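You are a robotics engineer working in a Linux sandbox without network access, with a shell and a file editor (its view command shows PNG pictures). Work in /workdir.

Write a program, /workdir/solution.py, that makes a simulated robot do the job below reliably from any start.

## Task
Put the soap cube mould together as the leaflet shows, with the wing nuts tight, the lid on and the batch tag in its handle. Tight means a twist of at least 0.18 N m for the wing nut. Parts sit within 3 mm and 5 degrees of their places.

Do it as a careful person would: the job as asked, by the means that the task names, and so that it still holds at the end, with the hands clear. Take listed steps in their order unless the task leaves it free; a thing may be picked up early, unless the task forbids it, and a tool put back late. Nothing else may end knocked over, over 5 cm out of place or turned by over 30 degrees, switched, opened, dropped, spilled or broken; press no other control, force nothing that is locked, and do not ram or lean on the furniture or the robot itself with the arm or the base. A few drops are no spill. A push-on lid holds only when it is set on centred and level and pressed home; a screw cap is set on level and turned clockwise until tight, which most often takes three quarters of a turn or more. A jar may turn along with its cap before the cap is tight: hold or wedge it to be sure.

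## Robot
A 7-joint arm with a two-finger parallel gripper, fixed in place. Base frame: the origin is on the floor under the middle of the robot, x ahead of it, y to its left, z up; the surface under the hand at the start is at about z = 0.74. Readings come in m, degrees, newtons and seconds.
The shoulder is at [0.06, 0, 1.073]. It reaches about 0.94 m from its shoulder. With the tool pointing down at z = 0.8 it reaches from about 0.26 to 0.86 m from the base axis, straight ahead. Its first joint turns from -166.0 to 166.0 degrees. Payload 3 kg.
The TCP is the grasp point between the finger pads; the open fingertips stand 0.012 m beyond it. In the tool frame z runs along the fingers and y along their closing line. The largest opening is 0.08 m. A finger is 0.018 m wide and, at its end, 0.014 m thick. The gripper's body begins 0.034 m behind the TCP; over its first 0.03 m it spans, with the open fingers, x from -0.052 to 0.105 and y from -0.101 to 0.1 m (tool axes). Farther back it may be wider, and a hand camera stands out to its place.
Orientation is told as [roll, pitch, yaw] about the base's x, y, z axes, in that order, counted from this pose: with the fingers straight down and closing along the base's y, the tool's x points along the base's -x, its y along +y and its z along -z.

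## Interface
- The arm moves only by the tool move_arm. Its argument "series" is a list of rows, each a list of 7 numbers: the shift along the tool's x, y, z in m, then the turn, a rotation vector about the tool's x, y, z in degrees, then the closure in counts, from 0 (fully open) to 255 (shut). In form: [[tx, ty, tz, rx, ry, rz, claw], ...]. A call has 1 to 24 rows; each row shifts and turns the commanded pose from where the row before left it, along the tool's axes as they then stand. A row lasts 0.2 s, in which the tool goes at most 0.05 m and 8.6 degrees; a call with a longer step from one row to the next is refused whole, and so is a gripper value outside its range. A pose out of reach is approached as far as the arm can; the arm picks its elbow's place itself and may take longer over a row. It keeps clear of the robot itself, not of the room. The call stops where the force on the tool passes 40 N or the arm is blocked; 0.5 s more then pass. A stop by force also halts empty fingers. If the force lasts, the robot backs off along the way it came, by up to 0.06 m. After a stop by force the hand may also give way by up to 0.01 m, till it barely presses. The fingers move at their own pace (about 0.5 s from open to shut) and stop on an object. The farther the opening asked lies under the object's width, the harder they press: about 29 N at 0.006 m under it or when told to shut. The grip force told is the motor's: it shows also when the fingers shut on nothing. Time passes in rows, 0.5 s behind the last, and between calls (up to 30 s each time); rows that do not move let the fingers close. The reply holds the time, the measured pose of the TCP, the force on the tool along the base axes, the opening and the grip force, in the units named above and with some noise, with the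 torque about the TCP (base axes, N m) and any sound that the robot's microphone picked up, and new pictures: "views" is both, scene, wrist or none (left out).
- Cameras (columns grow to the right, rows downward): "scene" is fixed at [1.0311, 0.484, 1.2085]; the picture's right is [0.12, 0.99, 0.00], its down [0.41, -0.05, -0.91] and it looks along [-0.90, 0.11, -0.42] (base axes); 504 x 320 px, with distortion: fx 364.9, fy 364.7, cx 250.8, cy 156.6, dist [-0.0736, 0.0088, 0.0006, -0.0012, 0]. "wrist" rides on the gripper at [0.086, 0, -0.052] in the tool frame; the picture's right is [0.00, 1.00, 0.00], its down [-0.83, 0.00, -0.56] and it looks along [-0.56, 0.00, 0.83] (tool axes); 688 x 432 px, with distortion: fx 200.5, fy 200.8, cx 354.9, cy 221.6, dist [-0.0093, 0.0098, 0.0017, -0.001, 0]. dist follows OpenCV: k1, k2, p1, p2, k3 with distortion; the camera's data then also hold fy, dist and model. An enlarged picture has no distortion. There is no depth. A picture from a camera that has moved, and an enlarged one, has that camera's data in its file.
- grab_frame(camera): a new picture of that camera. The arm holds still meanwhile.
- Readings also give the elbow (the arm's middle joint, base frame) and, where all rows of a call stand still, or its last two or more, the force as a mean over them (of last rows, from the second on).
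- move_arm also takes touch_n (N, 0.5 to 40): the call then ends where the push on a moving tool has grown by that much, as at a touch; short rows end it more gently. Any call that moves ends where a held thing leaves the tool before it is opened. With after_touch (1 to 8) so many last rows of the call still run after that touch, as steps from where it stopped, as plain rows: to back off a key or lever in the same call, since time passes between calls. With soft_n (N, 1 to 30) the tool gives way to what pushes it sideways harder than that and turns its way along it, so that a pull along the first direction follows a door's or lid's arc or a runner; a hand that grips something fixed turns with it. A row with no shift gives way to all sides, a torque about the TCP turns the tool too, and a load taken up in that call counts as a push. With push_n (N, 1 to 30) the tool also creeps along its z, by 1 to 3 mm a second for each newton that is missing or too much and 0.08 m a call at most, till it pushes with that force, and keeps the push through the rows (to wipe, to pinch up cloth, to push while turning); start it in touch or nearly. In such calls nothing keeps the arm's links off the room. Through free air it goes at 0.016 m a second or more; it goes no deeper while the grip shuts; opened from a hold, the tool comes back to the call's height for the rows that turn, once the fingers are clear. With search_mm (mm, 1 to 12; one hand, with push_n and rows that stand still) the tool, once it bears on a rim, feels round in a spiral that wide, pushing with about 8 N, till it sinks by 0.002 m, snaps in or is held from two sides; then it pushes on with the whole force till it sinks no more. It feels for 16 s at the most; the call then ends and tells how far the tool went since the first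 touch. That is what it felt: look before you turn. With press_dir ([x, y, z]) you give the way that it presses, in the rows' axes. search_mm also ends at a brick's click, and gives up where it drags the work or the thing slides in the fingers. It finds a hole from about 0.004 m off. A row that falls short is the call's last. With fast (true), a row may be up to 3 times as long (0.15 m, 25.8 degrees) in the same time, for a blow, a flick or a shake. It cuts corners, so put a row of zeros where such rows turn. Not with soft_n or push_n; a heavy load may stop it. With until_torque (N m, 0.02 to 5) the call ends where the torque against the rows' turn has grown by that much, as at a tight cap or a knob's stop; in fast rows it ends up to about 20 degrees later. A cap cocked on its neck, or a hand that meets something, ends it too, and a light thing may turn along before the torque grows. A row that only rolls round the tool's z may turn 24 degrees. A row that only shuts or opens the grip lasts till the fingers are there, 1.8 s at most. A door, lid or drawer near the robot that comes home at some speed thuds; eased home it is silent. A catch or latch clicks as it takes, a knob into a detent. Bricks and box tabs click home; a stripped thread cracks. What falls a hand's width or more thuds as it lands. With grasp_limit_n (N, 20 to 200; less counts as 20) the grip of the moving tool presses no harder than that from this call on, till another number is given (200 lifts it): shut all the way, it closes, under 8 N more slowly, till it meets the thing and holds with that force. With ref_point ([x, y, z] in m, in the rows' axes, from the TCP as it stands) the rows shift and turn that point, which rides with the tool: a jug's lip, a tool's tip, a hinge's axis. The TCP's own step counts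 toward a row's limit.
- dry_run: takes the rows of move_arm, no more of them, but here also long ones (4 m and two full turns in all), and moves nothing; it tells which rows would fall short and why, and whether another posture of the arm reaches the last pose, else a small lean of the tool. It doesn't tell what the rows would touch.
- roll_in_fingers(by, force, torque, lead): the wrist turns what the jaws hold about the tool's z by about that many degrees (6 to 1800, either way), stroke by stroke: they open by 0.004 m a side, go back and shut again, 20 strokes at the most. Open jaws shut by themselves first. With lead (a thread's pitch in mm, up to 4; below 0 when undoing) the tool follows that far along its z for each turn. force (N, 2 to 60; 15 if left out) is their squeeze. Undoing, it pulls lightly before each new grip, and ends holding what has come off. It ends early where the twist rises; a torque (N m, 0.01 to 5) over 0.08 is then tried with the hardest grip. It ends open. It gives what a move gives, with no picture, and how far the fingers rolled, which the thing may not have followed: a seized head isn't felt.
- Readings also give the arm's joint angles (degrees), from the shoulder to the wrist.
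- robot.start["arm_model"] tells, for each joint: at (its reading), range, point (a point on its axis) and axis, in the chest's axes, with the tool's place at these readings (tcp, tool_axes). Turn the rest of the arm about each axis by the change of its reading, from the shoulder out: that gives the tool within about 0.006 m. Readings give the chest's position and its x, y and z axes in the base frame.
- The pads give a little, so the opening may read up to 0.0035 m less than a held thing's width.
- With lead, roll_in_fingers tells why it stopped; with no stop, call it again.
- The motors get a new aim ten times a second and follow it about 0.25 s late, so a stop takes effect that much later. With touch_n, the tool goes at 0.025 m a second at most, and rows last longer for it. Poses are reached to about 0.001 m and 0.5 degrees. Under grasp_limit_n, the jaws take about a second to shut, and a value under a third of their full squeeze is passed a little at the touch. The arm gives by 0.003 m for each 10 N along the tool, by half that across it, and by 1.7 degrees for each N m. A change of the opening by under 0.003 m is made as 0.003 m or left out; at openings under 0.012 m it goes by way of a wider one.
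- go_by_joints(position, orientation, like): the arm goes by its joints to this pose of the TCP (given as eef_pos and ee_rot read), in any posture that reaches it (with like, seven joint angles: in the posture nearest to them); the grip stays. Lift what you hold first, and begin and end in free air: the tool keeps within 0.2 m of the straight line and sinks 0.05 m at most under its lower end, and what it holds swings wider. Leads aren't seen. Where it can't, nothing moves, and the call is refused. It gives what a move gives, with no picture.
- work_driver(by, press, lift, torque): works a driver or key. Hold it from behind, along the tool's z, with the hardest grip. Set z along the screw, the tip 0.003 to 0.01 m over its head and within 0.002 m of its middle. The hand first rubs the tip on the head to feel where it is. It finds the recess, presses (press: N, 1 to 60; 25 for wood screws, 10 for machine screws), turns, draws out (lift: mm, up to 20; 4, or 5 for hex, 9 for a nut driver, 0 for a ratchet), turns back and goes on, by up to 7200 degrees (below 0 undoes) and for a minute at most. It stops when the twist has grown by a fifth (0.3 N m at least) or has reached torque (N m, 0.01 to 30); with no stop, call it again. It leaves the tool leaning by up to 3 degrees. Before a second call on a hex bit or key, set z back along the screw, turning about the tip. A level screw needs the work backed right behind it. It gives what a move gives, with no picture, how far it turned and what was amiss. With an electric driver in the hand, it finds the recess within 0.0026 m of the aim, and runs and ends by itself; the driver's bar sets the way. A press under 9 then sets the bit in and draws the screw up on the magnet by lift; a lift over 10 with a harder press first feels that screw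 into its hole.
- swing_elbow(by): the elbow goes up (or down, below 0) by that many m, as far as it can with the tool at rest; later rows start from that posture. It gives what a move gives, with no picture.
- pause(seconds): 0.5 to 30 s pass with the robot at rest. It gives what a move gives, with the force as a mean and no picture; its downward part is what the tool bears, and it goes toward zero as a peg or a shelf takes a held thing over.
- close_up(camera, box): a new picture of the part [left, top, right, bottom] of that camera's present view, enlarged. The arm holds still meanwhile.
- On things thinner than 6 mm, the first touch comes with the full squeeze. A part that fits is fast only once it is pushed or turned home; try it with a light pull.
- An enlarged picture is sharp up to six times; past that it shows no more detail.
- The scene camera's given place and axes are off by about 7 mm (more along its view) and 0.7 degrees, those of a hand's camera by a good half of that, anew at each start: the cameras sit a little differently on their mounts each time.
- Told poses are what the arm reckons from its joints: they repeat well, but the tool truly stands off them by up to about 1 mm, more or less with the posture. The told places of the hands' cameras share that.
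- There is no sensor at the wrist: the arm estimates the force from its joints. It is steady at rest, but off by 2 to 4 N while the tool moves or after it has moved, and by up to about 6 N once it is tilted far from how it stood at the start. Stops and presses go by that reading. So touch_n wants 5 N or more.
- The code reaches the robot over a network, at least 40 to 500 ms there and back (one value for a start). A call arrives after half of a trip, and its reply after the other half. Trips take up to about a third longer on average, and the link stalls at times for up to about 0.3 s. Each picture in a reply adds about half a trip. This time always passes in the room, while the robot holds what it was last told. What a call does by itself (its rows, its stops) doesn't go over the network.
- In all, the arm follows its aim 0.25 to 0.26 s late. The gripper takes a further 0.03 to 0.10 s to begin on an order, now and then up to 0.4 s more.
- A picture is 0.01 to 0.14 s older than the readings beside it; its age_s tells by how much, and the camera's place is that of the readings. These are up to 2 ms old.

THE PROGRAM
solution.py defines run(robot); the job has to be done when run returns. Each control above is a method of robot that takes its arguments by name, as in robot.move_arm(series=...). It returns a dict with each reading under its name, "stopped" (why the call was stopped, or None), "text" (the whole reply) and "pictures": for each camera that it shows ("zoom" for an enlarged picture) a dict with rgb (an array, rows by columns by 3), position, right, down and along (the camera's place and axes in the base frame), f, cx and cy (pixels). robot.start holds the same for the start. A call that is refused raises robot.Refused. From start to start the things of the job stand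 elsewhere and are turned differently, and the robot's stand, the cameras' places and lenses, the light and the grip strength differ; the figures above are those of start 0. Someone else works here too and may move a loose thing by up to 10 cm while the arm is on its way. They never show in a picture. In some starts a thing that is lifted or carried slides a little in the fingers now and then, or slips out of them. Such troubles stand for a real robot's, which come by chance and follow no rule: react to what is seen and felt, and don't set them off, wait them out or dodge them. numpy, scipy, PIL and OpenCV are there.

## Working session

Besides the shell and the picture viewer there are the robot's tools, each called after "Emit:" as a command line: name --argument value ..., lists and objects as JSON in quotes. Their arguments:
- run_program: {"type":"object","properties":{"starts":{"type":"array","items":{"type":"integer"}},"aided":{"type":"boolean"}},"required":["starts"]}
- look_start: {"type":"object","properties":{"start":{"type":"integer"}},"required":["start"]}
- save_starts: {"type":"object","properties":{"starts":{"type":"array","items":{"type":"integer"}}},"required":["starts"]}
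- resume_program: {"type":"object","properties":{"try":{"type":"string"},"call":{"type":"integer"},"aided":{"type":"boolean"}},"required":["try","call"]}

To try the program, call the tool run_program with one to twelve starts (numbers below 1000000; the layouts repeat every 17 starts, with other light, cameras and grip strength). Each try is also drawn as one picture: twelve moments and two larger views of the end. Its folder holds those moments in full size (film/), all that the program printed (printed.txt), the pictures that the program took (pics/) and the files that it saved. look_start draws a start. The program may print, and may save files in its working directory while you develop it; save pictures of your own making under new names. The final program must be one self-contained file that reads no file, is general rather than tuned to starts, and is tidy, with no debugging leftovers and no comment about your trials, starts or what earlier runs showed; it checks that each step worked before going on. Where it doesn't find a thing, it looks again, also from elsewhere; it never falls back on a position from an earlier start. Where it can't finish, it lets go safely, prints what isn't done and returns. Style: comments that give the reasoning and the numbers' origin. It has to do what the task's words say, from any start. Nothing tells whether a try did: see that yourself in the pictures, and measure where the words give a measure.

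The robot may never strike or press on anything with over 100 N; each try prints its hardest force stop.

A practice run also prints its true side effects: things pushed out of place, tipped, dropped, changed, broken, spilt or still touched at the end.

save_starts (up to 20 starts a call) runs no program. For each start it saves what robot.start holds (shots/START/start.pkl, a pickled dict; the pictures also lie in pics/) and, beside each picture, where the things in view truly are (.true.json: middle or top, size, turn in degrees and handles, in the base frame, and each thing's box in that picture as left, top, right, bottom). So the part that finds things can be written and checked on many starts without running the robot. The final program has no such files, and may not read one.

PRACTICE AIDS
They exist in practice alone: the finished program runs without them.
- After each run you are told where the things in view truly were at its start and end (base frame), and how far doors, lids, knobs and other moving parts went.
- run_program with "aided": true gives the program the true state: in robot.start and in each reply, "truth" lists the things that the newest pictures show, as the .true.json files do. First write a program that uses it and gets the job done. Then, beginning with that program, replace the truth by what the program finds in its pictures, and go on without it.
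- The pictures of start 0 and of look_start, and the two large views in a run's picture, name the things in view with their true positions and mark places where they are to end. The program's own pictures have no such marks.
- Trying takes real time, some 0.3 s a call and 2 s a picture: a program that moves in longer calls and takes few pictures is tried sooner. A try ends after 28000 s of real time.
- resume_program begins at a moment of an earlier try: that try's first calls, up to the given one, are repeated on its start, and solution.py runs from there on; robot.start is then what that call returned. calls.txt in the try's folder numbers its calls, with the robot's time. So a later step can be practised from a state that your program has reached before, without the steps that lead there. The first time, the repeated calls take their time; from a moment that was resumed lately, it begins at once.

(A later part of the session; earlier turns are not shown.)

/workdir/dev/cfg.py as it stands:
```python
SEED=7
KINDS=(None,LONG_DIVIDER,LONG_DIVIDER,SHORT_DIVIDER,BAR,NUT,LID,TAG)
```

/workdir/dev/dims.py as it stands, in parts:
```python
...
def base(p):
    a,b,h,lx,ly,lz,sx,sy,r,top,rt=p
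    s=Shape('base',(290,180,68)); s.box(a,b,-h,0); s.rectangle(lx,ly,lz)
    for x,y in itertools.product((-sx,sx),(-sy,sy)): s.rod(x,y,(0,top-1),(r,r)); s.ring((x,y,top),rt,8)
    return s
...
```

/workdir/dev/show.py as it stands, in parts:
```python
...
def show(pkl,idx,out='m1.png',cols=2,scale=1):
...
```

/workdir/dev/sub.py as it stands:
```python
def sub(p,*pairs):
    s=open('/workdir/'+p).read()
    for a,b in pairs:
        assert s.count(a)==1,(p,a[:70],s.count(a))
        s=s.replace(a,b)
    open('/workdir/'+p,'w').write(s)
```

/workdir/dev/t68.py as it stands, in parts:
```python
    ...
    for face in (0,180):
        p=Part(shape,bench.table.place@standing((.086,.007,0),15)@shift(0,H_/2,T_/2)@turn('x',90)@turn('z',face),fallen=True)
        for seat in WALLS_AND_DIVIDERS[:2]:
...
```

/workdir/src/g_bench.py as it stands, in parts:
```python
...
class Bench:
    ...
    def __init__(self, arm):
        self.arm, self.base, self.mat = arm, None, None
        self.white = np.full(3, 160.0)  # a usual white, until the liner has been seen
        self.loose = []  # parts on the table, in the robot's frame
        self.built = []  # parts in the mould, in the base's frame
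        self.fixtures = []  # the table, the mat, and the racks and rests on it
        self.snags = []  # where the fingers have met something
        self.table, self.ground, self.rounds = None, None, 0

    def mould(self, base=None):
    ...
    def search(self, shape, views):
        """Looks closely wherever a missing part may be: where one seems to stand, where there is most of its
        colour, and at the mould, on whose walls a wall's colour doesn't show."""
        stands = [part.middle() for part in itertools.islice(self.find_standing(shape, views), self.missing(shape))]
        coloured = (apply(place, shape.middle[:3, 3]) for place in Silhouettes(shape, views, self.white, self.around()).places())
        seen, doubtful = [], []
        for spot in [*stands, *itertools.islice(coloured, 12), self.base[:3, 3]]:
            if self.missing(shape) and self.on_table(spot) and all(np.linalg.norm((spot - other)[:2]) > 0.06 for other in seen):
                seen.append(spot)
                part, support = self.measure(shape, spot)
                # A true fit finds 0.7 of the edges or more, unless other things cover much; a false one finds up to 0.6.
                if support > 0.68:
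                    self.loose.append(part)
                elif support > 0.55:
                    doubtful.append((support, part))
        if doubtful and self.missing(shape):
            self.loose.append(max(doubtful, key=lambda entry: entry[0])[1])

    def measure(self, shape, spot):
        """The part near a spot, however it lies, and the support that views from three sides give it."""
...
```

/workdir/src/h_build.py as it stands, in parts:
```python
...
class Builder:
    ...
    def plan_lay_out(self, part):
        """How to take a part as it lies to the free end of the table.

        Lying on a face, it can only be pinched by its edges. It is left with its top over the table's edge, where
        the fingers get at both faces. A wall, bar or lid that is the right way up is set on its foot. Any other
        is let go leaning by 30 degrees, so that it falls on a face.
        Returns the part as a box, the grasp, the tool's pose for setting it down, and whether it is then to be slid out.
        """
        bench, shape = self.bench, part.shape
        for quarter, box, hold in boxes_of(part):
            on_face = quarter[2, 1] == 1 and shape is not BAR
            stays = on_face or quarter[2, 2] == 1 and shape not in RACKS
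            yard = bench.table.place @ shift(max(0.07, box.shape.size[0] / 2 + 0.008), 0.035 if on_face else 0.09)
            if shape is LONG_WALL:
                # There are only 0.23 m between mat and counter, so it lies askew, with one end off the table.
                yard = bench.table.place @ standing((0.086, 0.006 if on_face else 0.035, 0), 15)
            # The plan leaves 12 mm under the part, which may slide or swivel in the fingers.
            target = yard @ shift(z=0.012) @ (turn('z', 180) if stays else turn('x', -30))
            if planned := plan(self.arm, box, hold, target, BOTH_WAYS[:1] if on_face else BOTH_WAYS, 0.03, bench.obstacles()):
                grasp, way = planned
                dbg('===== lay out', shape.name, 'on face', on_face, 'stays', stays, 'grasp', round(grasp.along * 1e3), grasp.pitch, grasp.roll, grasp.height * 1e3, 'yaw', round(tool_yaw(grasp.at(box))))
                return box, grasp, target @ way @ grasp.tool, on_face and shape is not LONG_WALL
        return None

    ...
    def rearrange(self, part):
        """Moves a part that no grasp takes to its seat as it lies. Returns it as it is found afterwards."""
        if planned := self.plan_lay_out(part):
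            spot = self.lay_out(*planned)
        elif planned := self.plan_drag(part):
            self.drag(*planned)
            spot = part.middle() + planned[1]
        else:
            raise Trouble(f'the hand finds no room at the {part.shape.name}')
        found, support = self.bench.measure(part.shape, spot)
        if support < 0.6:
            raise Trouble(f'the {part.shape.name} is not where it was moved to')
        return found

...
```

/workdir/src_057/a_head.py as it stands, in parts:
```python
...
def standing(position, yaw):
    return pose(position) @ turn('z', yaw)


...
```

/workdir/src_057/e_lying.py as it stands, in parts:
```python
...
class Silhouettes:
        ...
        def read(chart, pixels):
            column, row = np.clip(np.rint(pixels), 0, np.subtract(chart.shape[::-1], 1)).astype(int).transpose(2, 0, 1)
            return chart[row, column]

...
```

```bash
cd /workdir && cat src/d_arm.py && sed -n 1,400p src/i_nuts.py | head -150
```

```text
# ---------------------------------------------------------------------------------------- the arm

class Trouble(Exception):
    """A step that didn't work."""


def tool_pose(position, yaw):
    """The tool pointing straight down; its hand camera then looks along `yaw`."""
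    return standing(position, yaw) @ DOWN


def tool_yaw(tool):
    return yaw_of(tool @ DOWN)


class Arm:
    """Motion in the base frame, and the cameras' pictures as views."""
    ROW_SHIFT, ROW_TURN = 0.045, 8.0  # a little under what a row may do
    WIDEST = 0.08
    FELL_SHORT = 'a row fell short'
    # From the arm's model: shoulder to wrist at full stretch, wrist to the last axis, and along that to the TCP.
    STRETCH, WRIST_OFFSET, HAND_LENGTH = 0.7194, 0.088, 0.207
    EASY_SPARE = 0.15  # the spare reach about midway between the robot's body and full stretch
    # A held wall hangs 50 mm under the TCP and a move by joints may sink 50 mm; the studs are 97 mm high.
    TRAVEL_HEIGHT = TABLE + 0.21
    # The mast on the robot's stand, and a way for the hand that keeps 25 mm off it: behind it, then over the shoulder.
    MAST = (-0.17, 0.175)
    ROUND_MAST = ((-0.28, 0.33, 1.1), (-0.28, 0.2, 1.12), (-0.28, 0.1, 1.2), (-0.23, 0.01, 1.25), (-0.12, 0.01, 1.25),
                  (0, 0.08, 1.25), (0.1, 0.3, 1.2))

    def __init__(self, robot):
        self.robot, self.claw, self.load = robot, 0, None
        self.barred = []  # poses to which the arm found no way
        self.surroundings = []  # known once the base is
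        self._read(robot.start)
        self.aim = self.tool  # the commanded pose, from which the rows count
        self.model = {name: np.array(entry) for name, entry in robot.start['arm_model'].items()
                      if name in ('at', 'range', 'point', 'axis', 'tcp', 'tool_axes')}
        self.chest = pose(robot.start['chest position'], np.array(robot.start['chest axes']).T)
        self.shoulder = apply(self.chest, self.model['point'][0])
        self.wrist_range = self.model['range'][6]
        self.lenses = robot.start['pictures']
        self.told_mount = inv(self.tool) @ told_camera(self.lenses['wrist'])
        # The hand camera in the tool's frame and the scene camera in the base frame; both are calibrated later.
        self.mount, self.room_camera = self.told_mount, told_camera(self.lenses['scene'])

    def _read(self, reply):
        self.tool = pose(reply['eef_pos'], Rotation.from_euler('xyz', reply['ee_rot'], degrees=True).as_matrix()) @ DOWN
        self.force, self.torque = np.array(reply['wrist_force']), np.array(reply['wrist_torque'])
        self.opening, self.joints = reply['gripper_width'], np.array(reply['joint angles'])
        self.reply = reply
        stopped = reply['stopped'] or (self.FELL_SHORT if 'out of reach' in reply['text'] else None)
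        if stopped:
            dbg('   stopped:', stopped[:70], self.force, self.torque, self.opening * 1e3)
            self.aim = self.tool
        return stopped

    def call(self, control, **arguments):
        try:
            return getattr(self.robot, control)(**arguments)
        except self.robot.Refused as refusal:
            raise Trouble(f'{control} was refused: {refusal}') from None

    # What the arm can reach

    def spare_reach(self, tool):
        """How far the arm is from its full stretch; below zero the pose is out of reach."""
        to_last_joint = tool[:3, 3] - self.HAND_LENGTH * tool[:3, 2] - self.shoulder
        along = to_last_joint @ tool[:3, 2]
        across = np.sqrt(to_last_joint @ to_last_joint - along ** 2)
        return self.STRETCH - np.hypot(along, across - self.WRIST_OFFSET)

    def bearing(self, point):
        return heading(point - self.shoulder)

    def wrist_angle(self, tool):
        """The last joint's angle with the elbow straight up, within the turn that centres on its range."""
        middle = np.mean(self.wrist_range)
        return middle + wrap(self.bearing(tool[:3, 3]) - tool_yaw(tool) - middle)

    def wrist_room(self, tool):
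        """Degrees that the last joint has left to its nearer stop."""
        angle = self.wrist_angle(tool)
        return min(angle - self.wrist_range[0], self.wrist_range[1] - angle)

    def tool_at(self, joints):
        model, chain = self.model, self.chest
        turns = Rotation.from_rotvec(unit(model['axis']) * (joints - model['at'])[:, None], degrees=True).as_matrix()
        for point, rotation in zip(model['point'], turns):
            chain = chain @ pose(point - rotation @ point, rotation)
        return chain @ pose(model['tcp'], model['tool_axes'].T)

    def posture(self, tool):
        """Joint angles with the elbow up that suit a pose; None if there are none.

        Under a tool that leans far the joints keep 15 degrees off their stops, and neither the elbow nor the
        forearm is turned over: between such postures the arm often has no way.
        """
        usual = np.array([self.bearing(tool[:3, 3]), 25, 0, 105, 0, 50, self.wrist_angle(tool)])
        if tilt_of(tool @ DOWN) < 28:
            return usual if self.wrist_room(tool) > 6 else None
        low, high = (self.model['range'] + (15, -15)).T
        high[1] += 13  # at full stretch the upper arm comes down close to its stop
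        low[[2, 4]], high[[2, 4]] = (-10, -75), (10, 75)
        if abs(tool[2, 1]) > 0.95:
            # Only at the table's edge does the tool lie on its side, with the forearm a quarter turned.
            usual, high[4] = np.array([usual[0] - 20, 67, 8, 87, 106, 74, -67]), 120

        def misfits(joints):
            return to_step(inv(tool) @ self.tool_at(joints)) / np.repeat((MM, 0.2), 3)

        result = least_squares(misfits, np.clip(usual, low + 1, high - 1), bounds=(low, high), max_nfev=30)
        return result.x if np.abs(result.fun).max() < 1 else None

    def has_room(self, tool):
        """Whether the open hand keeps off the surroundings, and the wrist too, whose offset is on the robot's side."""
        hand, wrist = draw_hand(round(self.WIDEST / MM)).points[::3], [(0, 0, -self.HAND_LENGTH)]
        return all(part.gaps(apply(tool, hand)).min() > 0 and part.gaps(apply(tool, wrist)).min() > 0.09 for part in self.surroundings)

    def reaches(self, tool):
        """The arm stops 0.6 mm short of full stretch, and a closer look can move a part by 2 mm."""
        barred = any(np.linalg.norm((tool - other)[:2, 3]) < 0.06 and abs(wrap(tool_yaw(tool) - tool_yaw(other))) < 60
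                     for other in self.barred)
        return not barred and self.spare_reach(tool) > 2.5 * MM and self.has_room(tool) and self.posture(tool) is not None

    def within_reach(self, tool):
        """The pose, drawn in towards the shoulder as far as that is needed."""
        inward = turn('z', self.bearing(tool[:3, 3]))[:3, 0] * -MM
        while self.spare_reach(tool) < 2 * MM:
            tool = shift(*inward) @ tool
        return tool

    def overhead(self, tool):
        """The pose at the height for travel, which is more if the hand's 0.2 m of width hang down."""
        return self.within_reach(raised(tool, max(0.0, self.TRAVEL_HEIGHT + 0.1 * abs(tool[2, 1]) - tool[2, 3])))

    # Motion

    def unhook(self):
        """The arm can begin with the mast in the hollow of its forearm, 90 mm from the wrist. No move by joints
        leads out of that. The way round is slow and ends at a touch, as the room may be close behind the stand."""
        hollow = apply(self.chest, self.model['point'][4] - 0.09 * self.model['axis'][4])
        if np.linalg.norm(hollow[:2] - self.MAST) < 0.085:
            if self.move(*(tool_pose(point, 0) for point in self.ROUND_MAST), speed=0.1, touch_n=15):
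                raise Trouble('the arm did not get round its mast')

    def fly(self, target, like):
        """A move through free air, by the joints.

        The mast on the robot's stand can be in the way of the usual posture; then any will do. Where none
        does, later plans keep off that pose.
        """
        orientation = Rotation.from_matrix((target @ DOWN)[:3, :3]).as_euler('xyz', degrees=True)
        for posture in ({'like': [float(angle) for angle in like]}, {}):
            with contextlib.suppress(Trouble):
                reply = self.call('go_by_joints', position=target[:3, 3].tolist(), orientation=orientation.tolist(), **posture)
                self.aim = target
                return self._read(reply)
        self.barred.append(target)
        raise Trouble('the arm found no way to a pose')

    def rows(self, steps, **options):
        """Runs steps that count in the tool's own frame. Returns why the arm stopped, if it did."""
        for first in range(0, len(steps), 24):
            batch = steps[first:first + 24]
            reply = self.call('move_arm', series=[[*map(float, step), self.claw] for step in batch], **options)
            for step in batch:
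                self.aim = self.aim @ from_step(step)
            stopped = self._read(reply)
            if stopped:
                return stopped
        return None

    def follow(self, path, rest=0, **options):
        """One row for each pose. Rows of rest at the end let the arm settle from 0.7 mm to 0.3 mm."""
        steps = [to_step(inv(a) @ b) for a, b in zip([self.aim, *path], path)]
        return self.rows(steps + [np.zeros(6)] * rest, **options)

    def move(self, *targets, speed=0.15, **options):
        """Straight moves from one target to the next."""
        path = [self.aim]
        for target in targets:
            start, whole = path[-1], to_step(inv(path[-1]) @ target)
            count = int(max(1, np.ceil(np.linalg.norm(whole[:3]) / min(self.ROW_SHIFT, 0.2 * speed)),
                            np.ceil(np.linalg.norm(whole[3:]) / self.ROW_TURN)))
            path += [start @ from_step(whole * (k + 1) / count) for k in range(count)]
        return self.follow(path[1:], **options)

    def roll(self, degrees, pace=23.5, rest=0, **options):
        """Turns about the tool's own axis, clockwise from above, by `pace` degrees a row at the most."""
        count = int(np.ceil(abs(degrees) / pace))
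        return self.rows([np.r_[np.zeros(5), degrees / count]] * count + [np.zeros(6)] * rest, **options)

    def rise(self):
        above = self.overhead(self.aim)
        return self.move(above) if above[2, 3] > self.aim[2, 3] + 0.005 else None

    def travel(self, target, then=None):
        """Up, across and down to a pose in free air, in a posture that suits the pose that is to follow."""
        like = self.posture(target if then is None else then)
        if like is None or not self.has_room(target):
            raise Trouble('the hand has no room for a pose')
        stopped = self.rise() or self.fly(self.overhead(target), like) or self.move(target, rest=1)
        if stopped == self.FELL_SHORT:
            self.barred.append(target)
        if stopped:
            raise Trouble(f'the arm was stopped on its way: {stopped}')

    def jaws(self, opening, **options):
        self.claw = int(np.clip(round(255 * (1 - opening / self.WIDEST)), 0, 255))
        self.rows([np.zeros(6)], **options)

    def grip(self, opening, gently=False):
        """Shuts the jaws, and keeps in mind where the load came from and how wide they were."""
        self.jaws(0, grasp_limit_n=20 if gently else 200)
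        self.load = self.aim, opening

    def release(self):
        _, opening = self.load
        self.load = None
        self.jaws(opening)

    def holds(self, width, slack=0.0):
        """The pads give, so the opening may read 3.5 mm under the width."""
        return max(width - 3.5 * MM - slack, 0.5 * MM) < self.opening < width + 2 * MM + slack

    # Pictures

    def _picture(self, name, camera, points):
        """A picture, enlarged as far as it still shows these points (six times at the most)."""
        whole = View(self.lenses[name], camera)
        pixels = np.clip(whole.project(points), 0, whole.extent)
        low, high = pixels.min(axis=0), pixels.max(axis=0)
        half = whole.extent / 2 * np.clip(np.max((high - low + 12) / whole.extent), 1 / 6, 1)
        middle = np.clip((low + high) / 2, half, whole.extent - half)
        return self.call('close_up', camera=name, box=np.r_[middle - half, middle + half].tolist())['pictures']['zoom']

    def look(self, points):
        picture = self._picture('wrist', self.tool @ self.mount, points)
        tool = told_camera(picture) @ inv(self.told_mount)
        return View(picture, tool @ self.mount, tool, self.opening)

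    def look_from_room(self, points):
        return View(self._picture('scene', self.room_camera, points), self.room_camera, self.tool, self.opening)

    def viewpoint(self, point, yaw, away, lean=0.0, slant=20.0):
        """The tool's pose from which the hand camera sees a point `slant` degrees ahead of straight down.

        Where the hand has no room, it is up to 0.2 m nearer to the robot; the camera's view is wide enough for that.
        """
        tool = turn('z', yaw) @ turn('y', lean) @ DOWN
        sight = (turn('z', yaw) @ turn('y', -slant))[:3, :3] @ (0, 0, -away)
        tool = self.within_reach(shift(*(point - sight - tool[:3, :3] @ self.mount[:3, 3])) @ tool)
        outward = turn('z', self.bearing(tool[:3, 3]))[:3, 0]
        return next(filter(self.has_room, (shift(*-back * outward) @ tool for back in np.linspace(0, 0.2, 21))), tool)


# ----------------------------------------------------------------------------------------- wing nuts

WING_SPAN, WING_WIDEST, HUB_WIDTH = 0.033, 14.4 * MM, 16.6 * MM  # the span, its height over the foot; the hub
PITCH = 1.25 * MM  # of an M8 thread
HAND_BODY = draw_hand(0).points[draw_hand(0).points[:, 2] < -0.03]
SWINGS = (0, 30, -30, 60, -60, 90, -90, 120, -120, 150, -150, 180)


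class NutGrasp:
    """The tool on a nut that lies any way. The jaws close on the wings' tips or across the hub, and the hand
    leans by `pitch` about their line, to the side where the nut's top leans by `tilt`.

    For the last of the arm's reach, they may come `askew` and take only the nearest 8 mm, which is mostly a wing.
    """

    def __init__(self, nut, on_hub, side, pitch, end, askew=None):
        self.on_hub, self.pitch, self.hull = on_hub, pitch, apply(nut.place, NUT_HULL)
        # Only a grasp along a line of the nut that is about level holds it as it lies.
        slopes = np.degrees(np.arcsin(np.abs(nut.place[2, :2])))
        self.level = slopes[on_hub] <= max(27, slopes.min()) and askew is None
        width, height = (HUB_WIDTH, 6 * MM) if on_hub else (WING_SPAN, WING_WIDEST)
        touched = apply(nut.place, (0, 0, height) + np.outer((-0.5, 0.5), np.eye(3)[on_hub]) * width)
        frame = standing(touched.mean(axis=0), heading(nut.place[:3, on_hub]) + side + (askew or 0))
        across = apply(inv(frame), self.hull)[:, 1]
        self.frame, self.width = frame @ shift(y=(across.min() + across.max()) / 2), np.ptp(across)
        self.tilt = np.degrees(np.arctan2(frame[:3, 0] @ nut.place[:3, 2], nut.place[2, 2]))
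        # The fingers' lowest corner goes 5 mm under what they touch, or else right to the ground.
        self.to_ground = touched[:, 2].min() - 5 * MM < self.hull[:, 2].min() and askew is None
        deepest = max(touched[:, 2].min() - 5 * MM, self.hull[:, 2].min()) - frame[2, 3]
        # Leaning pads begin at that corner. The nut goes where their middle is 3 mm over it, or 2 mm at the ground.
        slope, over = np.tan(np.radians(max(pitch, 1))), (2 if self.to_ground else 3) * MM
        beside = (min(over / slope, 2 * FINGER_SIDE) - over * slope) / 2
        self.tool = (self.frame @ shift(beside, 0, deepest) @ turn('y', pitch) @ shift(-FINGER_SIDE, 0, FINGER_END)
                     @ turn('z', end) @ DOWN)
        if askew is not None:
            sideways, _, depths = apply(inv(self.tool), self.hull).T
            self.tool = self.tool @ shift(z=min(0, depths[np.abs(sideways) < FINGER_SIDE].min(initial=1) + 8 * MM - FINGER_END))

    def carried(self, spot, swing, tipping):
        """The motion that tips nut and tool about the jaws' line, swings them round, and lowers them onto a spot."""
        motion = turn('z', yaw_of(self.frame) + swing) @ turn('y', tipping) @ inv(self.frame)
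        corners = apply(self.tool, FINGER_CORNERS)
        return shift(*spot) @ shift(z=-apply(motion, np.r_[self.hull, corners])[:, 2].min()) @ motion


def nut_grasps(nut, askew=None):
    return [NutGrasp(nut, *choice, askew) for choice in itertools.product((0, 1), (90, -90), range(0, 51, 5), (0, 180))]


class NutFitter:
    """Stands the wing nuts up, starts them on their studs, and runs them down."""
    STROKE = 210       # degrees: half a turn, and the 30 that the open fingers need to reach the wings
    STROKE_START = -170  # the last joint's angle at the start of a stroke; it ends 80 degrees from its other stop
    PLAY = 0.009       # m by which the jaws are wider than a nut that they come down on
    TWIST = 0.4        # N m: the 0.18 asked for, and the 0.2 by which the reading wanders in a turn

    def __init__(self, arm, bench):
        self.arm, self.bench = arm, bench

    # Taking a nut

    def fits_there(self, tool, width, nut, full_depth=False):
        """Whether the hand has room. Unless it needs the full depth, a finger may land on the mat's edge 7 mm early."""
        bench, opening = self.bench, width + self.PLAY
        return (bench.ground.headroom(apply(tool, HAND_BODY)) > 3 * MM and self.arm.spare_reach(tool) > 0
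                and hand_clear(tool, opening, bench.around(nut) + bench.snags)
                and hand_clear(raised(tool, (3.5 if full_depth else 8.5) * MM), opening, bench.fixtures) and self.arm.reaches(tool))

    def can_take(self, grasp, nut):
        return self.fits_there(grasp.tool, grasp.width, nut, grasp.to_ground)

    def upright_grasp(self, nut, place, grasp):
        """The tool's pose for taking a nut that stands at this place; None if the hand has no room."""
        tools = (upright(place) @ way @ grasp for way in BOTH_WAYS)
        return max((tool for tool in tools if self.fits_there(tool, WING_SPAN, nut, True)), key=self.arm.wrist_room, default=None)

    def roomy_spots(self, nut, grasp):
        """Bare spots where this grasp has room however a standing nut is turned; the roomiest come first."""
        ground = self.bench.ground
        best = np.argsort(0.1 * np.linalg.norm(ground.bare - nut.place[:3, 3], axis=1) - np.minimum(ground.room, 0.08))
        roomy = (spot for spot in ground.bare[best[::4]]
                 if all(self.upright_grasp(nut, standing(spot, yaw), grasp) is not None for yaw in range(0, 180, 30)))
        return list(itertools.islice(roomy, 16))

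    def plan_righting(self, nut, spots):
        """How to take a nut with the hand leaning one way and set it on its foot leaning the other way.

        Let go at under 50 degrees, a nut falls onto its foot; 25 leaves room for error. One that lies on its
        wings, at 123 degrees, is too far over for that. It is first laid on its side, and that exactly, or it
        rocks back.
        Returns the grasp, the tool's pose for setting it down, and the spot.
        """
        def miss(grasp, back):
            left = abs(grasp.tilt - grasp.pitch - back)
            return 8 * abs(left - 92) if abs(grasp.tilt) > 108 else left

        def cost(choice):
            """A standing nut is held deepest by its hub; by the tips it follows a tipping better."""
            grasp, back = choice
            second_best = grasp.on_hub != (tilt_of(nut.place) < 5)
            return 0.7 * miss(*choice) + 9 * max(miss(*choice) - 25, 0) + grasp.pitch + 0.6 * abs(back) + 10 * second_best

        grasps = [grasp for grasp in nut_grasps(nut) if grasp.level and self.can_take(grasp, nut)]
        choices = [choice for choice in itertools.product(grasps, range(-45, 51, 5)) if miss(*choice) < 42]
        for (grasp, back), spot, swing in itertools.product(sorted(choices, key=cost), spots, SWINGS):
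            setting = grasp.carried(spot, swing, -grasp.pitch - back) @ grasp.tool
            if self.fits_there(setting, grasp.width, nut):
                dbg('  right nut', grasp.width * 1e3, 'tilt', grasp.tilt, 'leans', grasp.pitch, back, 'swing', swing, spot * 1e3)
                return grasp, setting, spot
        return None

    def plan_shift(self, nut, spots):
        """How to carry a nut, lying as it does, to where the hand has the room and reach to lean far over it."""
        grasps = sorted(nut_grasps(nut), key=lambda grasp: (not grasp.level, grasp.pitch))
        grasps += [grasp for askew in (0, 10, -10, 20, -20, 30, -30, 45, -45, 60, -60, 75, -75, 90) for grasp in nut_grasps(nut, askew)]
        takings = list(itertools.islice((grasp for grasp in grasps if self.can_take(grasp, nut)), 4))
        leaning = [grasp for grasp in grasps[::-1] if grasp.level and grasp.tilt > 0 and grasp.pitch >= 35]
        for then, spot, swing, grasp in itertools.product(leaning, spots, SWINGS, takings):
            carried = grasp.carried(spot, swing, 0)
            # The nut may settle 10 degrees off.
            later = [shift(*spot) @ turn('z', off) @ shift(*-spot) @ carried @ then.tool for off in (-10, 10)]
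            if all(self.fits_there(tool, then.width, nut) for tool in later) and self.fits_there(carried @ grasp.tool, grasp.width, nut):
                dbg('  shift nut', grasp.width * 1e3, 'tilt', grasp.tilt, 'leans', grasp.pitch, 'then', then.pitch, 'swing', swing, spot * 1e3)
                return grasp, carried @ grasp.tool, spot
        return None

    def grip(self, nut, tool, width, to_ground=False):
        """Comes down on a nut until the fingers are there or meet the ground, and lifts it."""
        arm = self.arm
        arm.travel(raised(tool, 0.05), tool)
        arm.jaws(0.06)
        level = standing(apply(nut.place, NUT_MIDDLE[:3, 3]), 0)
        slide = Freedom([nut], (0.002, 0.002, 0, 0, 0, 3), (0.004, 0.004, 0, 0, 0, 8), level)
        fit = Fit([arm.look(level[:3, 3] + 0.03 * np.r_[np.eye(3), -np.eye(3)])], [slide], self.bench.around(nut))
        dbg('  over nut', mmdeg(slide.step), fit.support)
        if fit.support < 0.5:
            raise Trouble('a wing nut is not where it was')
        tool = slide.motion @ tool
        arm.jaws(width + self.PLAY)
        if arm.move(raised(tool, 0.025)):
            raise Trouble('the hand met something over a wing nut')
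        if not arm.move(raised(tool, 0.005), speed=0.025, touch_n=6):
            arm.move(raised(tool, -2 * MM * to_ground), speed=0.006, touch_n=5.5)
        dbg('  at nut', mmdeg(to_step(inv(tool) @ arm.tool)), arm.force)
        if to_ground and arm.tool[2, 3] > tool[2, 3] + 4 * MM:
            self.bench.note_snag(tool, width + self.PLAY)
            raise Trouble('the fingers met something beside a wing nut')
        arm.grip(width + self.PLAY)
```

```bash
cd /workdir && ls -d runs/061* && grep -h "stopped" runs/061_start9/dbg.txt | cut -c1-200 | head -5; grep -n "=====" runs/061_start9/dbg.txt | cut -c1-160 | head -20; grep -n "^256\|^ *256" runs/061_start9/calls.txt | cut -c1-400; cat runs/061_start9/printed.txt | head
```

```text
runs/061_start10
runs/061_start16
runs/061_start7
runs/061_start9
[51|34]    stopped: stopped in row 4: the force on the tool changed by as much as was aske [ 0.5 -0.3  0.7] [ 0.02 -0.14 -0.01] 35.2
[121|127]    stopped: stopped in row 21: the force on the tool changed by as much as was ask [ 0.7 -0.4  0.3] [-0.27 -0.02 -0.1 ] 49.9
[154|194]    stopped: stopped in row 9: the force on the tool changed by as much as was aske [-0.2 -1.   1.7] [-0.02 -0.05 -0.03] 19.8
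[235|315]    stopped: stopped in row 20: the force on the tool changed by as much as was ask [-1.2 -0.9  0.9] [-0.08 -0.17  0.06] 50.1
[256|382]    stopped: stopped in row 11: the arm was blocked (forearm on something outside); [2.5 1.5 2.2] [-0.06 -0.23  0.22] 31.9
6:[38|33] ===== make room -24 0 0 6.8
10:[52|34] ===== long wall grasp 0 0 0 45.0 yaw 135 way 0.0  t 100.3
28:[108|127] ===== lay out long wall on face True stays True grasp 25 0 0 17.0 yaw 148
36:[137|192] ===== long wall grasp -12 0 0 45.0 yaw -30 way 0.0 fallen t 272.6
53:[170|202] ===== long wall grasp 0 0 0 45.0 yaw 136 way 0.0  t 336.4
71:[222|315] ===== lay out long wall on face True stays True grasp -25 4 2 17.0 yaw 135
79:[251|382] ===== long wall grasp -6 0 0 45.0 yaw -30 way 0.0 fallen t 499.3
256:256 520.9 s move_arm
injected long wall; looking again
injected long wall; looking again
the fingers met something beside the long wall; looking again
the hand finds no room at the long wall; looking again
GAVE UP long wall the hand finds no room at the long wall
real s 904 cpu 284
```

```bash
cd /workdir && sed -e 's/standing((.086,.007,0),15)/standing((.086,.007,0),float(sys.argv[2]))/' -e '/^    w=\[p for/,/print(.lay/d' dev/t68.py > dev/t72.py && cat dev/t72.py | tail -8 && for a in 6 9; do echo angle $a; (timeout 250 python3 dev/t72.py 0 $a > /tmp/a0.txt 2>&1 & timeout 250 python3 dev/t72.py 1 $a > /tmp/a1.txt 2>&1; wait); cat /tmp/a0.txt /tmp/a1.txt | grep -- " - " ; cat /tmp/a0.txt /tmp/a1.txt | wc -l; done
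```

```text
    if s in seen or s%2!=int(sys.argv[1]): continue
    seen.add(s); run=os.path.basename(d); S=pickle.load(open(d+'/states.pkl','rb')); arm,bench,L=restore2(run,min(S)); B=Builder(arm,bench); arm.surroundings=[Part(SURROUNDINGS,bench.mat)]
    print(s,end=' '); shape=LONG_WALL; L_,T_,H_=shape.size
    for face in (0,180):
        p=Part(shape,bench.table.place@standing((.086,.007,0),float(sys.argv[2]))@shift(0,H_/2,T_/2)@turn('x',90)@turn('z',face),fallen=True)
        for seat in WALLS_AND_DIVIDERS[:2]:
            r=plan(arm,p,HOLDS[shape],bench.base@seat.place,seat.ways,seat.entry,bench.obstacles()); print('-' if not r else (round(r[0].along*1e3),r[0].pitch,r[0].end),end=' ')
    print(flush=True)
angle 6
17
angle 9
17
```

```bash
cd /workdir && python3 - <<'E'
exec(open('/workdir/dev/sub.py').read())
sub('src/h_build.py',("standing((0.086, 0.006 if on_face else 0.035, 0), 15)","standing((0.086, 0.006 if on_face else 0.025, 0), 7)"),
("""        found, support = self.bench.measure(part.shape, spot)
""","""        self.bench.moved_to[part.shape] = [spot]
        found, support = self.bench.measure(part.shape, spot)
"""))
sub('src/g_bench.py',("""        self.snags = []  # where the fingers have met something
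""","""        self.snags = []  # where the fingers have met something
        self.moved_to = {}  # where the hand has left a fallen part of each kind
"""),
('''        """Looks closely wherever a missing part may be: where one seems to stand, where there is most of its
        colour, and at the mould, on whose walls a wall's colour doesn't show."""''',
'''        """Looks closely wherever a missing part may be: where one seems to stand, where the hand left it, where
        there is most of its colour, and at the mould, on whose walls a wall's colour doesn't show."""'''),
("for spot in [*stands, *itertools.islice(coloured, 12), self.base[:3, 3]]:","for spot in [*stands, *self.moved_to.pop(shape, []), *itertools.islice(coloured, 12), self.base[:3, 3]]:"))
E
grep -n "moved_to" src/*.py; grep -n "def restore2" -A14 dev/dv.py | head -30; echo "SEED=8" > dev/cfg.py; echo "KINDS=(None,LONG_DIVIDER,LONG_DIVIDER,SHORT_DIVIDER,BAR,NUT,LID,TAG)" >> dev/cfg.py; python3 dev/build.py dev/cfg.py dev/x_topple.py
```

```text
src/g_bench.py:26:        self.moved_to = {}  # where the hand has left a fallen part of each kind
src/g_bench.py:176:        for spot in [*stands, *self.moved_to.pop(shape, []), *itertools.islice(coloured, 12), self.base[:3, 3]]:
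src/h_build.py:217:        self.bench.moved_to[part.shape] = [spot]
94:def restore2(run,call=None):
95-    "with the saved fixtures; call = last state at or before it"
96-    S=pickle.load(open(rundir(run)+'/states.pkl','rb')); k=max(c for c in S if call is None or c<=call); arm,bench,L=restore(run,k); s=pickle.loads(S[k])
97-    for p,f in zip(bench.loose,s['fallen']): p.fallen=f
98-    for n,size,p in s['fixtures']:
99-        sh=TABLE_SLAB if n=='table' else BAR_REST if n=='rest' else next(r for r in RACKS.values() if abs(r.size[0]-size[0])<.001) if n=='rack' else draw_plain(n,size/MM,25)
100-        bench.fixtures.append(Part(sh,p))
101-    bench.table=bench.fixtures[1]
102-    return arm,bench,L
```

Emit:
run_program --starts '[7,9,16,3]'

```text
start 7: the program ran to its end; ended at 614 s after 283 calls; force stops 1, the hardest at 40 N; side effects: none; picture: runs/062_start7/film.png
truly, at the start (base frame, m): cube mould base middle [0.145, 0.729, 0.793], turned -2.0 degrees; long mould wall middle [-0.139, 0.635, 0.774], turned -2.0 degrees; short mould wall middle [0.497, 0.65, 0.774], turned -92.0 degrees; long divider middle [0.443, 0.797, 0.771], turned -2.0 degrees; clamp bar middle [0.14, 0.594, 0.762], turned 88.0 degrees; long mould wall middle [-0.141, 0.58, 0.774], turned 178.0 degrees; short mould wall middle [0.542, 0.648, 0.774], turned 88.0 degrees; long divider middle [0.441, 0.755, 0.771], turned -2.0 degrees; clamp bar middle [0.137, 0.532, 0.762], turned 88.0 degrees; short divider middle [0.327, 0.656, 0.771], turned 88.0 degrees; short divider middle [0.368, 0.655, 0.771], turned 88.0 degrees; short divider middle [0.409, 0.653, 0.771], turned 88.0 degrees; short divider middle [0.45, 0.652, 0.771], turned 88.0 degrees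; mould lid middle [-0.18, 0.781, 0.767], turned -94.0 degrees; batch tag middle [0.507, 0.534, 0.774], turned -2.0 degrees; wing nut middle [0.288, 0.494, 0.758], turned 55.0 degrees
truly, at the end (base frame, m): cube mould base middle [0.145, 0.729, 0.793], turned -2.0 degrees; long mould wall middle [0.148, 0.799, 0.794], turned -2.0 degrees; short mould wall middle [0.497, 0.65, 0.774], turned -92.0 degrees; long divider middle [0.443, 0.797, 0.771], turned -2.0 degrees; clamp bar middle [0.138, 0.539, 0.772], turned -2.0 degrees; long mould wall middle [0.142, 0.659, 0.794], turned 178.0 degrees; short mould wall middle [0.542, 0.648, 0.774], turned 88.0 degrees; long divider middle [0.441, 0.755, 0.771], turned -2.0 degrees; clamp bar middle [0.137, 0.532, 0.762], turned 88.0 degrees; short divider middle [0.327, 0.656, 0.771], turned 88.0 degrees; short divider middle [0.368, 0.655, 0.771], turned 88.0 degrees; short divider middle [0.409, 0.653, 0.771], turned 88.0 degrees; short divider middle [0.45, 0.652, 0.771], turned 88.0 degrees; mould lid middle [-0.18, 0.781, 0.767], turned -94.0 degrees; batch tag middle [0.507, 0.534, 0.774], turned -2.0 degrees; wing nut middle [0.288, 0.494, 0.758], turned 55.0 degrees
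injected long wall; looking again
injected long wall; looking again
real s 556 cpu 130

start 9: the program ran to its end; ended at 764 s after 358 calls; force stops 0; side effects: none; picture: runs/062_start9/film.png
truly, at the start (base frame, m): cube mould base middle [0.411, 0.601, 0.793], turned -45.0 degrees; long mould wall middle [0.139, 0.724, 0.774], turned -45.0 degrees; short mould wall middle [0.617, 0.304, 0.774], turned -135.0 degrees; long divider middle [0.677, 0.449, 0.771], turned -45.0 degrees; clamp bar middle [0.316, 0.505, 0.762], turned 45.0 degrees; long mould wall middle [0.1, 0.685, 0.774], turned 135.0 degrees; short mould wall middle [0.649, 0.272, 0.774], turned 45.0 degrees; long divider middle [0.647, 0.419, 0.771], turned -45.0 degrees; clamp bar middle [0.272, 0.461, 0.762], turned 45.0 degrees; short divider middle [0.496, 0.424, 0.771], turned 45.0 degrees; short divider middle [0.525, 0.395, 0.771], turned 45.0 degrees; short divider middle [0.554, 0.366, 0.771], turned 45.0 degrees; short divider middle [0.583, 0.337, 0.771], turned 45.0 degrees; mould lid middle [0.237, 0.827, 0.767], turned -47.0 degrees; batch tag middle [0.546, 0.212, 0.774], turned -45.0 degrees; wing nut middle [0.165, 0.527, 0.758], turned -106.0 degrees
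truly, at the end (base frame, m): cube mould base middle [0.411, 0.601, 0.793], turned -45.0 degrees; long mould wall middle [0.461, 0.65, 0.794], turned -45.0 degrees; short mould wall middle [0.617, 0.304, 0.774], turned -135.0 degrees; long divider middle [0.677, 0.449, 0.771], turned -45.0 degrees; clamp bar middle [0.279, 0.466, 0.772], turned -45.0 degrees; long mould wall middle [0.362, 0.551, 0.794], turned 135.0 degrees; short mould wall middle [0.649, 0.272, 0.774], turned 45.0 degrees; long divider middle [0.647, 0.419, 0.771], turned -45.0 degrees; clamp bar middle [0.272, 0.461, 0.762], turned 45.0 degrees; short divider middle [0.496, 0.424, 0.771], turned 45.0 degrees; short divider middle [0.525, 0.395, 0.771], turned 45.0 degrees; short divider middle [0.554, 0.366, 0.771], turned 45.0 degrees; short divider middle [0.583, 0.337, 0.771], turned 45.0 degrees; mould lid middle [0.237, 0.827, 0.767], turned -47.0 degrees; batch tag middle [0.546, 0.212, 0.774], turned -45.0 degrees; wing nut middle [0.165, 0.527, 0.758], turned -106.0 degrees
injected long wall; looking again
injected long wall; looking again
real s 711 cpu 193

start 16: the program ran to its end; ended at 704 s after 324 calls; force stops 0; side effects: none; picture: runs/062_start16/film.png
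truly, at the start (base frame, m): cube mould base middle [0.215, 0.67, 0.793], turned 0.0 degrees; long mould wall middle [-0.151, 0.554, 0.774], turned -3.0 degrees; short mould wall middle [0.57, 0.605, 0.774], turned -90.0 degrees; long divider middle [0.51, 0.75, 0.771], turned 0.0 degrees; clamp bar middle [0.215, 0.535, 0.762], turned 90.0 degrees; long mould wall middle [-0.149, 0.477, 0.774], turned -10.0 degrees; short mould wall middle [0.615, 0.605, 0.774], turned 90.0 degrees; long divider middle [0.51, 0.708, 0.771], turned 0.0 degrees; clamp bar middle [0.215, 0.473, 0.762], turned 90.0 degrees; short divider middle [0.4, 0.605, 0.771], turned 90.0 degrees; short divider middle [0.441, 0.605, 0.771], turned 90.0 degrees; short divider middle [0.482, 0.605, 0.771], turned 90.0 degrees; short divider middle [0.523, 0.605, 0.771], turned 90.0 degrees; mould lid middle [-0.14, 0.731, 0.767], turned -53.0 degrees; batch tag middle [0.585, 0.49, 0.774], turned 0.0 degrees; wing nut middle [0.641, 0.42, 0.747], turned 5.0 degrees
truly, at the end (base frame, m): cube mould base middle [0.215, 0.67, 0.793], turned 0.0 degrees; long mould wall middle [0.216, 0.74, 0.794], turned 0.0 degrees; short mould wall middle [0.57, 0.605, 0.774], turned -90.0 degrees; long divider middle [0.51, 0.75, 0.771], turned 0.0 degrees; clamp bar middle [0.215, 0.481, 0.772], turned 0.0 degrees; long mould wall middle [0.215, 0.6, 0.794], turned 180.0 degrees; short mould wall middle [0.615, 0.605, 0.774], turned 90.0 degrees; long divider middle [0.51, 0.708, 0.771], turned 0.0 degrees; clamp bar middle [0.215, 0.473, 0.762], turned 90.0 degrees; short divider middle [0.4, 0.605, 0.771], turned 90.0 degrees; short divider middle [0.441, 0.605, 0.771], turned 90.0 degrees; short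 divider middle [0.482, 0.605, 0.771], turned 90.0 degrees; short divider middle [0.523, 0.605, 0.771], turned 90.0 degrees; mould lid middle [-0.14, 0.731, 0.767], turned -53.0 degrees; batch tag middle [0.585, 0.49, 0.774], turned 0.0 degrees; wing nut middle [0.636, 0.427, 0.747], turned 9.0 degrees
injected long wall; looking again
injected long wall; looking again
real s 650 cpu 156

start 3: the program ran to its end; ended at 737 s after 326 calls; force stops 0; side effects: none; picture: runs/062_start3/film.png
truly, at the start (base frame, m): cube mould base middle [0.116, 0.678, 0.793], turned -1.0 degrees; long mould wall middle [-0.166, 0.579, 0.774], turned -1.0 degrees; short mould wall middle [0.469, 0.605, 0.774], turned -91.0 degrees; long divider middle [0.413, 0.752, 0.771], turned -1.0 degrees; clamp bar middle [0.113, 0.543, 0.762], turned 89.0 degrees; long mould wall middle [-0.21, 0.469, 0.774], turned 171.0 degrees; short mould wall middle [0.515, 0.604, 0.774], turned 89.0 degrees; long divider middle [0.412, 0.71, 0.771], turned -1.0 degrees; clamp bar middle [0.112, 0.481, 0.762], turned 89.0 degrees; short divider middle [0.299, 0.609, 0.771], turned 89.0 degrees; short divider middle [0.34, 0.608, 0.771], turned 89.0 degrees; short divider middle [0.381, 0.607, 0.771], turned 89.0 degrees; short divider middle [0.422, 0.606, 0.771], turned 89.0 degrees; mould lid middle [-0.188, 0.718, 0.767], turned -179.0 degrees; batch tag middle [0.482, 0.49, 0.774], turned -1.0 degrees; wing nut middle [0.247, 0.5, 0.758], turned 89.0 degrees
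truly, at the end (base frame, m): cube mould base middle [0.116, 0.678, 0.793], turned -1.0 degrees; long mould wall middle [-0.13, 0.573, 0.759], turned -10.0 degrees; short mould wall middle [0.469, 0.605, 0.774], turned -91.0 degrees; long divider middle [0.413, 0.752, 0.771], turned -1.0 degrees; clamp bar middle [0.112, 0.489, 0.772], turned -2.0 degrees; long mould wall middle [-0.147, 0.508, 0.759], turned 171.0 degrees; short mould wall middle [0.515, 0.604, 0.774], turned 89.0 degrees; long divider middle [0.412, 0.71, 0.771], turned -1.0 degrees; clamp bar middle [0.112, 0.481, 0.762], turned 89.0 degrees; short divider middle [0.299, 0.609, 0.771], turned 89.0 degrees; short divider middle [0.34, 0.608, 0.771], turned 89.0 degrees; short divider middle [0.381, 0.607, 0.771], turned 89.0 degrees; short divider middle [0.422, 0.606, 0.771], turned 89.0 degrees; mould lid middle [-0.188, 0.718, 0.767], turned -179.0 degrees; batch tag middle [0.482, 0.49, 0.774], turned -1.0 degrees; wing nut middle [0.247, 0.5, 0.758], turned 89.0 degrees
injected long wall; looking again
the hand finds no room at the long wall; looking again
the hand finds no room at the long wall; looking again
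GAVE UP long wall the hand finds no room at the long wall
injected long wall; looking again
the fingers met something beside the long wall; looking again
the fingers met something beside the long wall; looking again
GAVE UP long wall the fingers met something beside the long wall
real s 789 cpu 347
```

```bash
cd /workdir && grep -n "=====\|INJECT\|measured\|stopped" runs/062_start3/dbg.txt | cut -c1-190 | head -50; echo; grep -n -B4 -A3 "passed\|40" runs/062_start7/dbg.txt | grep -n "stopped" | cut -c1-220 | head
```

```text
6:[40|33] ===== make room -24 0 0 6.8
9:[53|34]    stopped: stopped in row 4: the force on the tool changed by as much as was aske [ 0.6 -0.4  1. ] [ 0.3  -0.01 -0.14] 35.3
10:[54|34] ===== long wall grasp 0 0 0 45.0 yaw 179 way 0.0  t 110.3
13:[67|36] INJECTED TOPPLE 0.09 26
25:[108|131]   measured long wall near [-209.75  469.18  773.96] at [-210.19  469.38  774.29] tilt 0.0 yaw 171.35 fallen False 0.88
38:[141|226]   measured long wall near [-209.83  469.17  774.36] at [-210.01  469.35  774.36] tilt 0.0 yaw 171.35 fallen False 0.88
51:[177|321]   measured long wall near [-209.66  469.27  773.97] at [-210.05  469.18  774.3 ] tilt 0.0 yaw 171.36 fallen False 0.92
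54:[177|321] ===== long wall grasp 0 0 0 45.0 yaw 171 way 0.0  t 380.6
57:[189|323] INJECTED TOPPLE 0.19 -26
70:[229|456]   measured long wall near [-129.74  571.81  761.56] at [-130.04  573.24  759.85] tilt 90.01 yaw -10.39 fallen True 0.95
72:[229|456] ===== lay out long wall on face True stays True grasp 0 0 0 17.0 yaw 170
73:[235|456]    stopped: stopped in row 5: the force on the tool changed by as much as was aske [ 0.4 -0.7  1.1] [ 0.33  0.   -0.06] 61.0
86:[275|593]   measured long wall near [-129.73  573.02  760.15] at [-130.    573.13  760.22] tilt 89.8 yaw -10.37 fallen True 0.93
88:[275|593] ===== lay out long wall on face True stays True grasp -25 0 0 17.0 yaw 170
89:[281|593]    stopped: stopped in row 5: the force on the tool changed by as much as was aske [-0.6  0.4  0.8] [ 0.03 -0.04 -0.03] 61.0
102:[318|716]   measured long wall near [-130.82  572.48  762.64] at [-129.95  573.34  759.31] tilt 90.35 yaw -10.38 fallen True 0.94
104:[318|716] ===== lay out long wall on face True stays True grasp 25 0 0 17.0 yaw 170
105:[324|716]    stopped: stopped in row 5: the force on the tool changed by as much as was aske [-0.7 -0.5  2.2] [ 0.13 -0.1  -0.08] 61.0

9:9-[53|34]    stopped: stopped in row 4: the force on the tool changed by as much as was aske [ 0.4 -0.2  1.9] [ 0.1  -0.25 -0.03] 35.1
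33:72:[239|376]    stopped: stopped in row 1: the force on the tool passed its limit at 40 N (the  [-0.2 -0.8  1.1] [ 0.05 -0.28  0.1 ] 61.0
```

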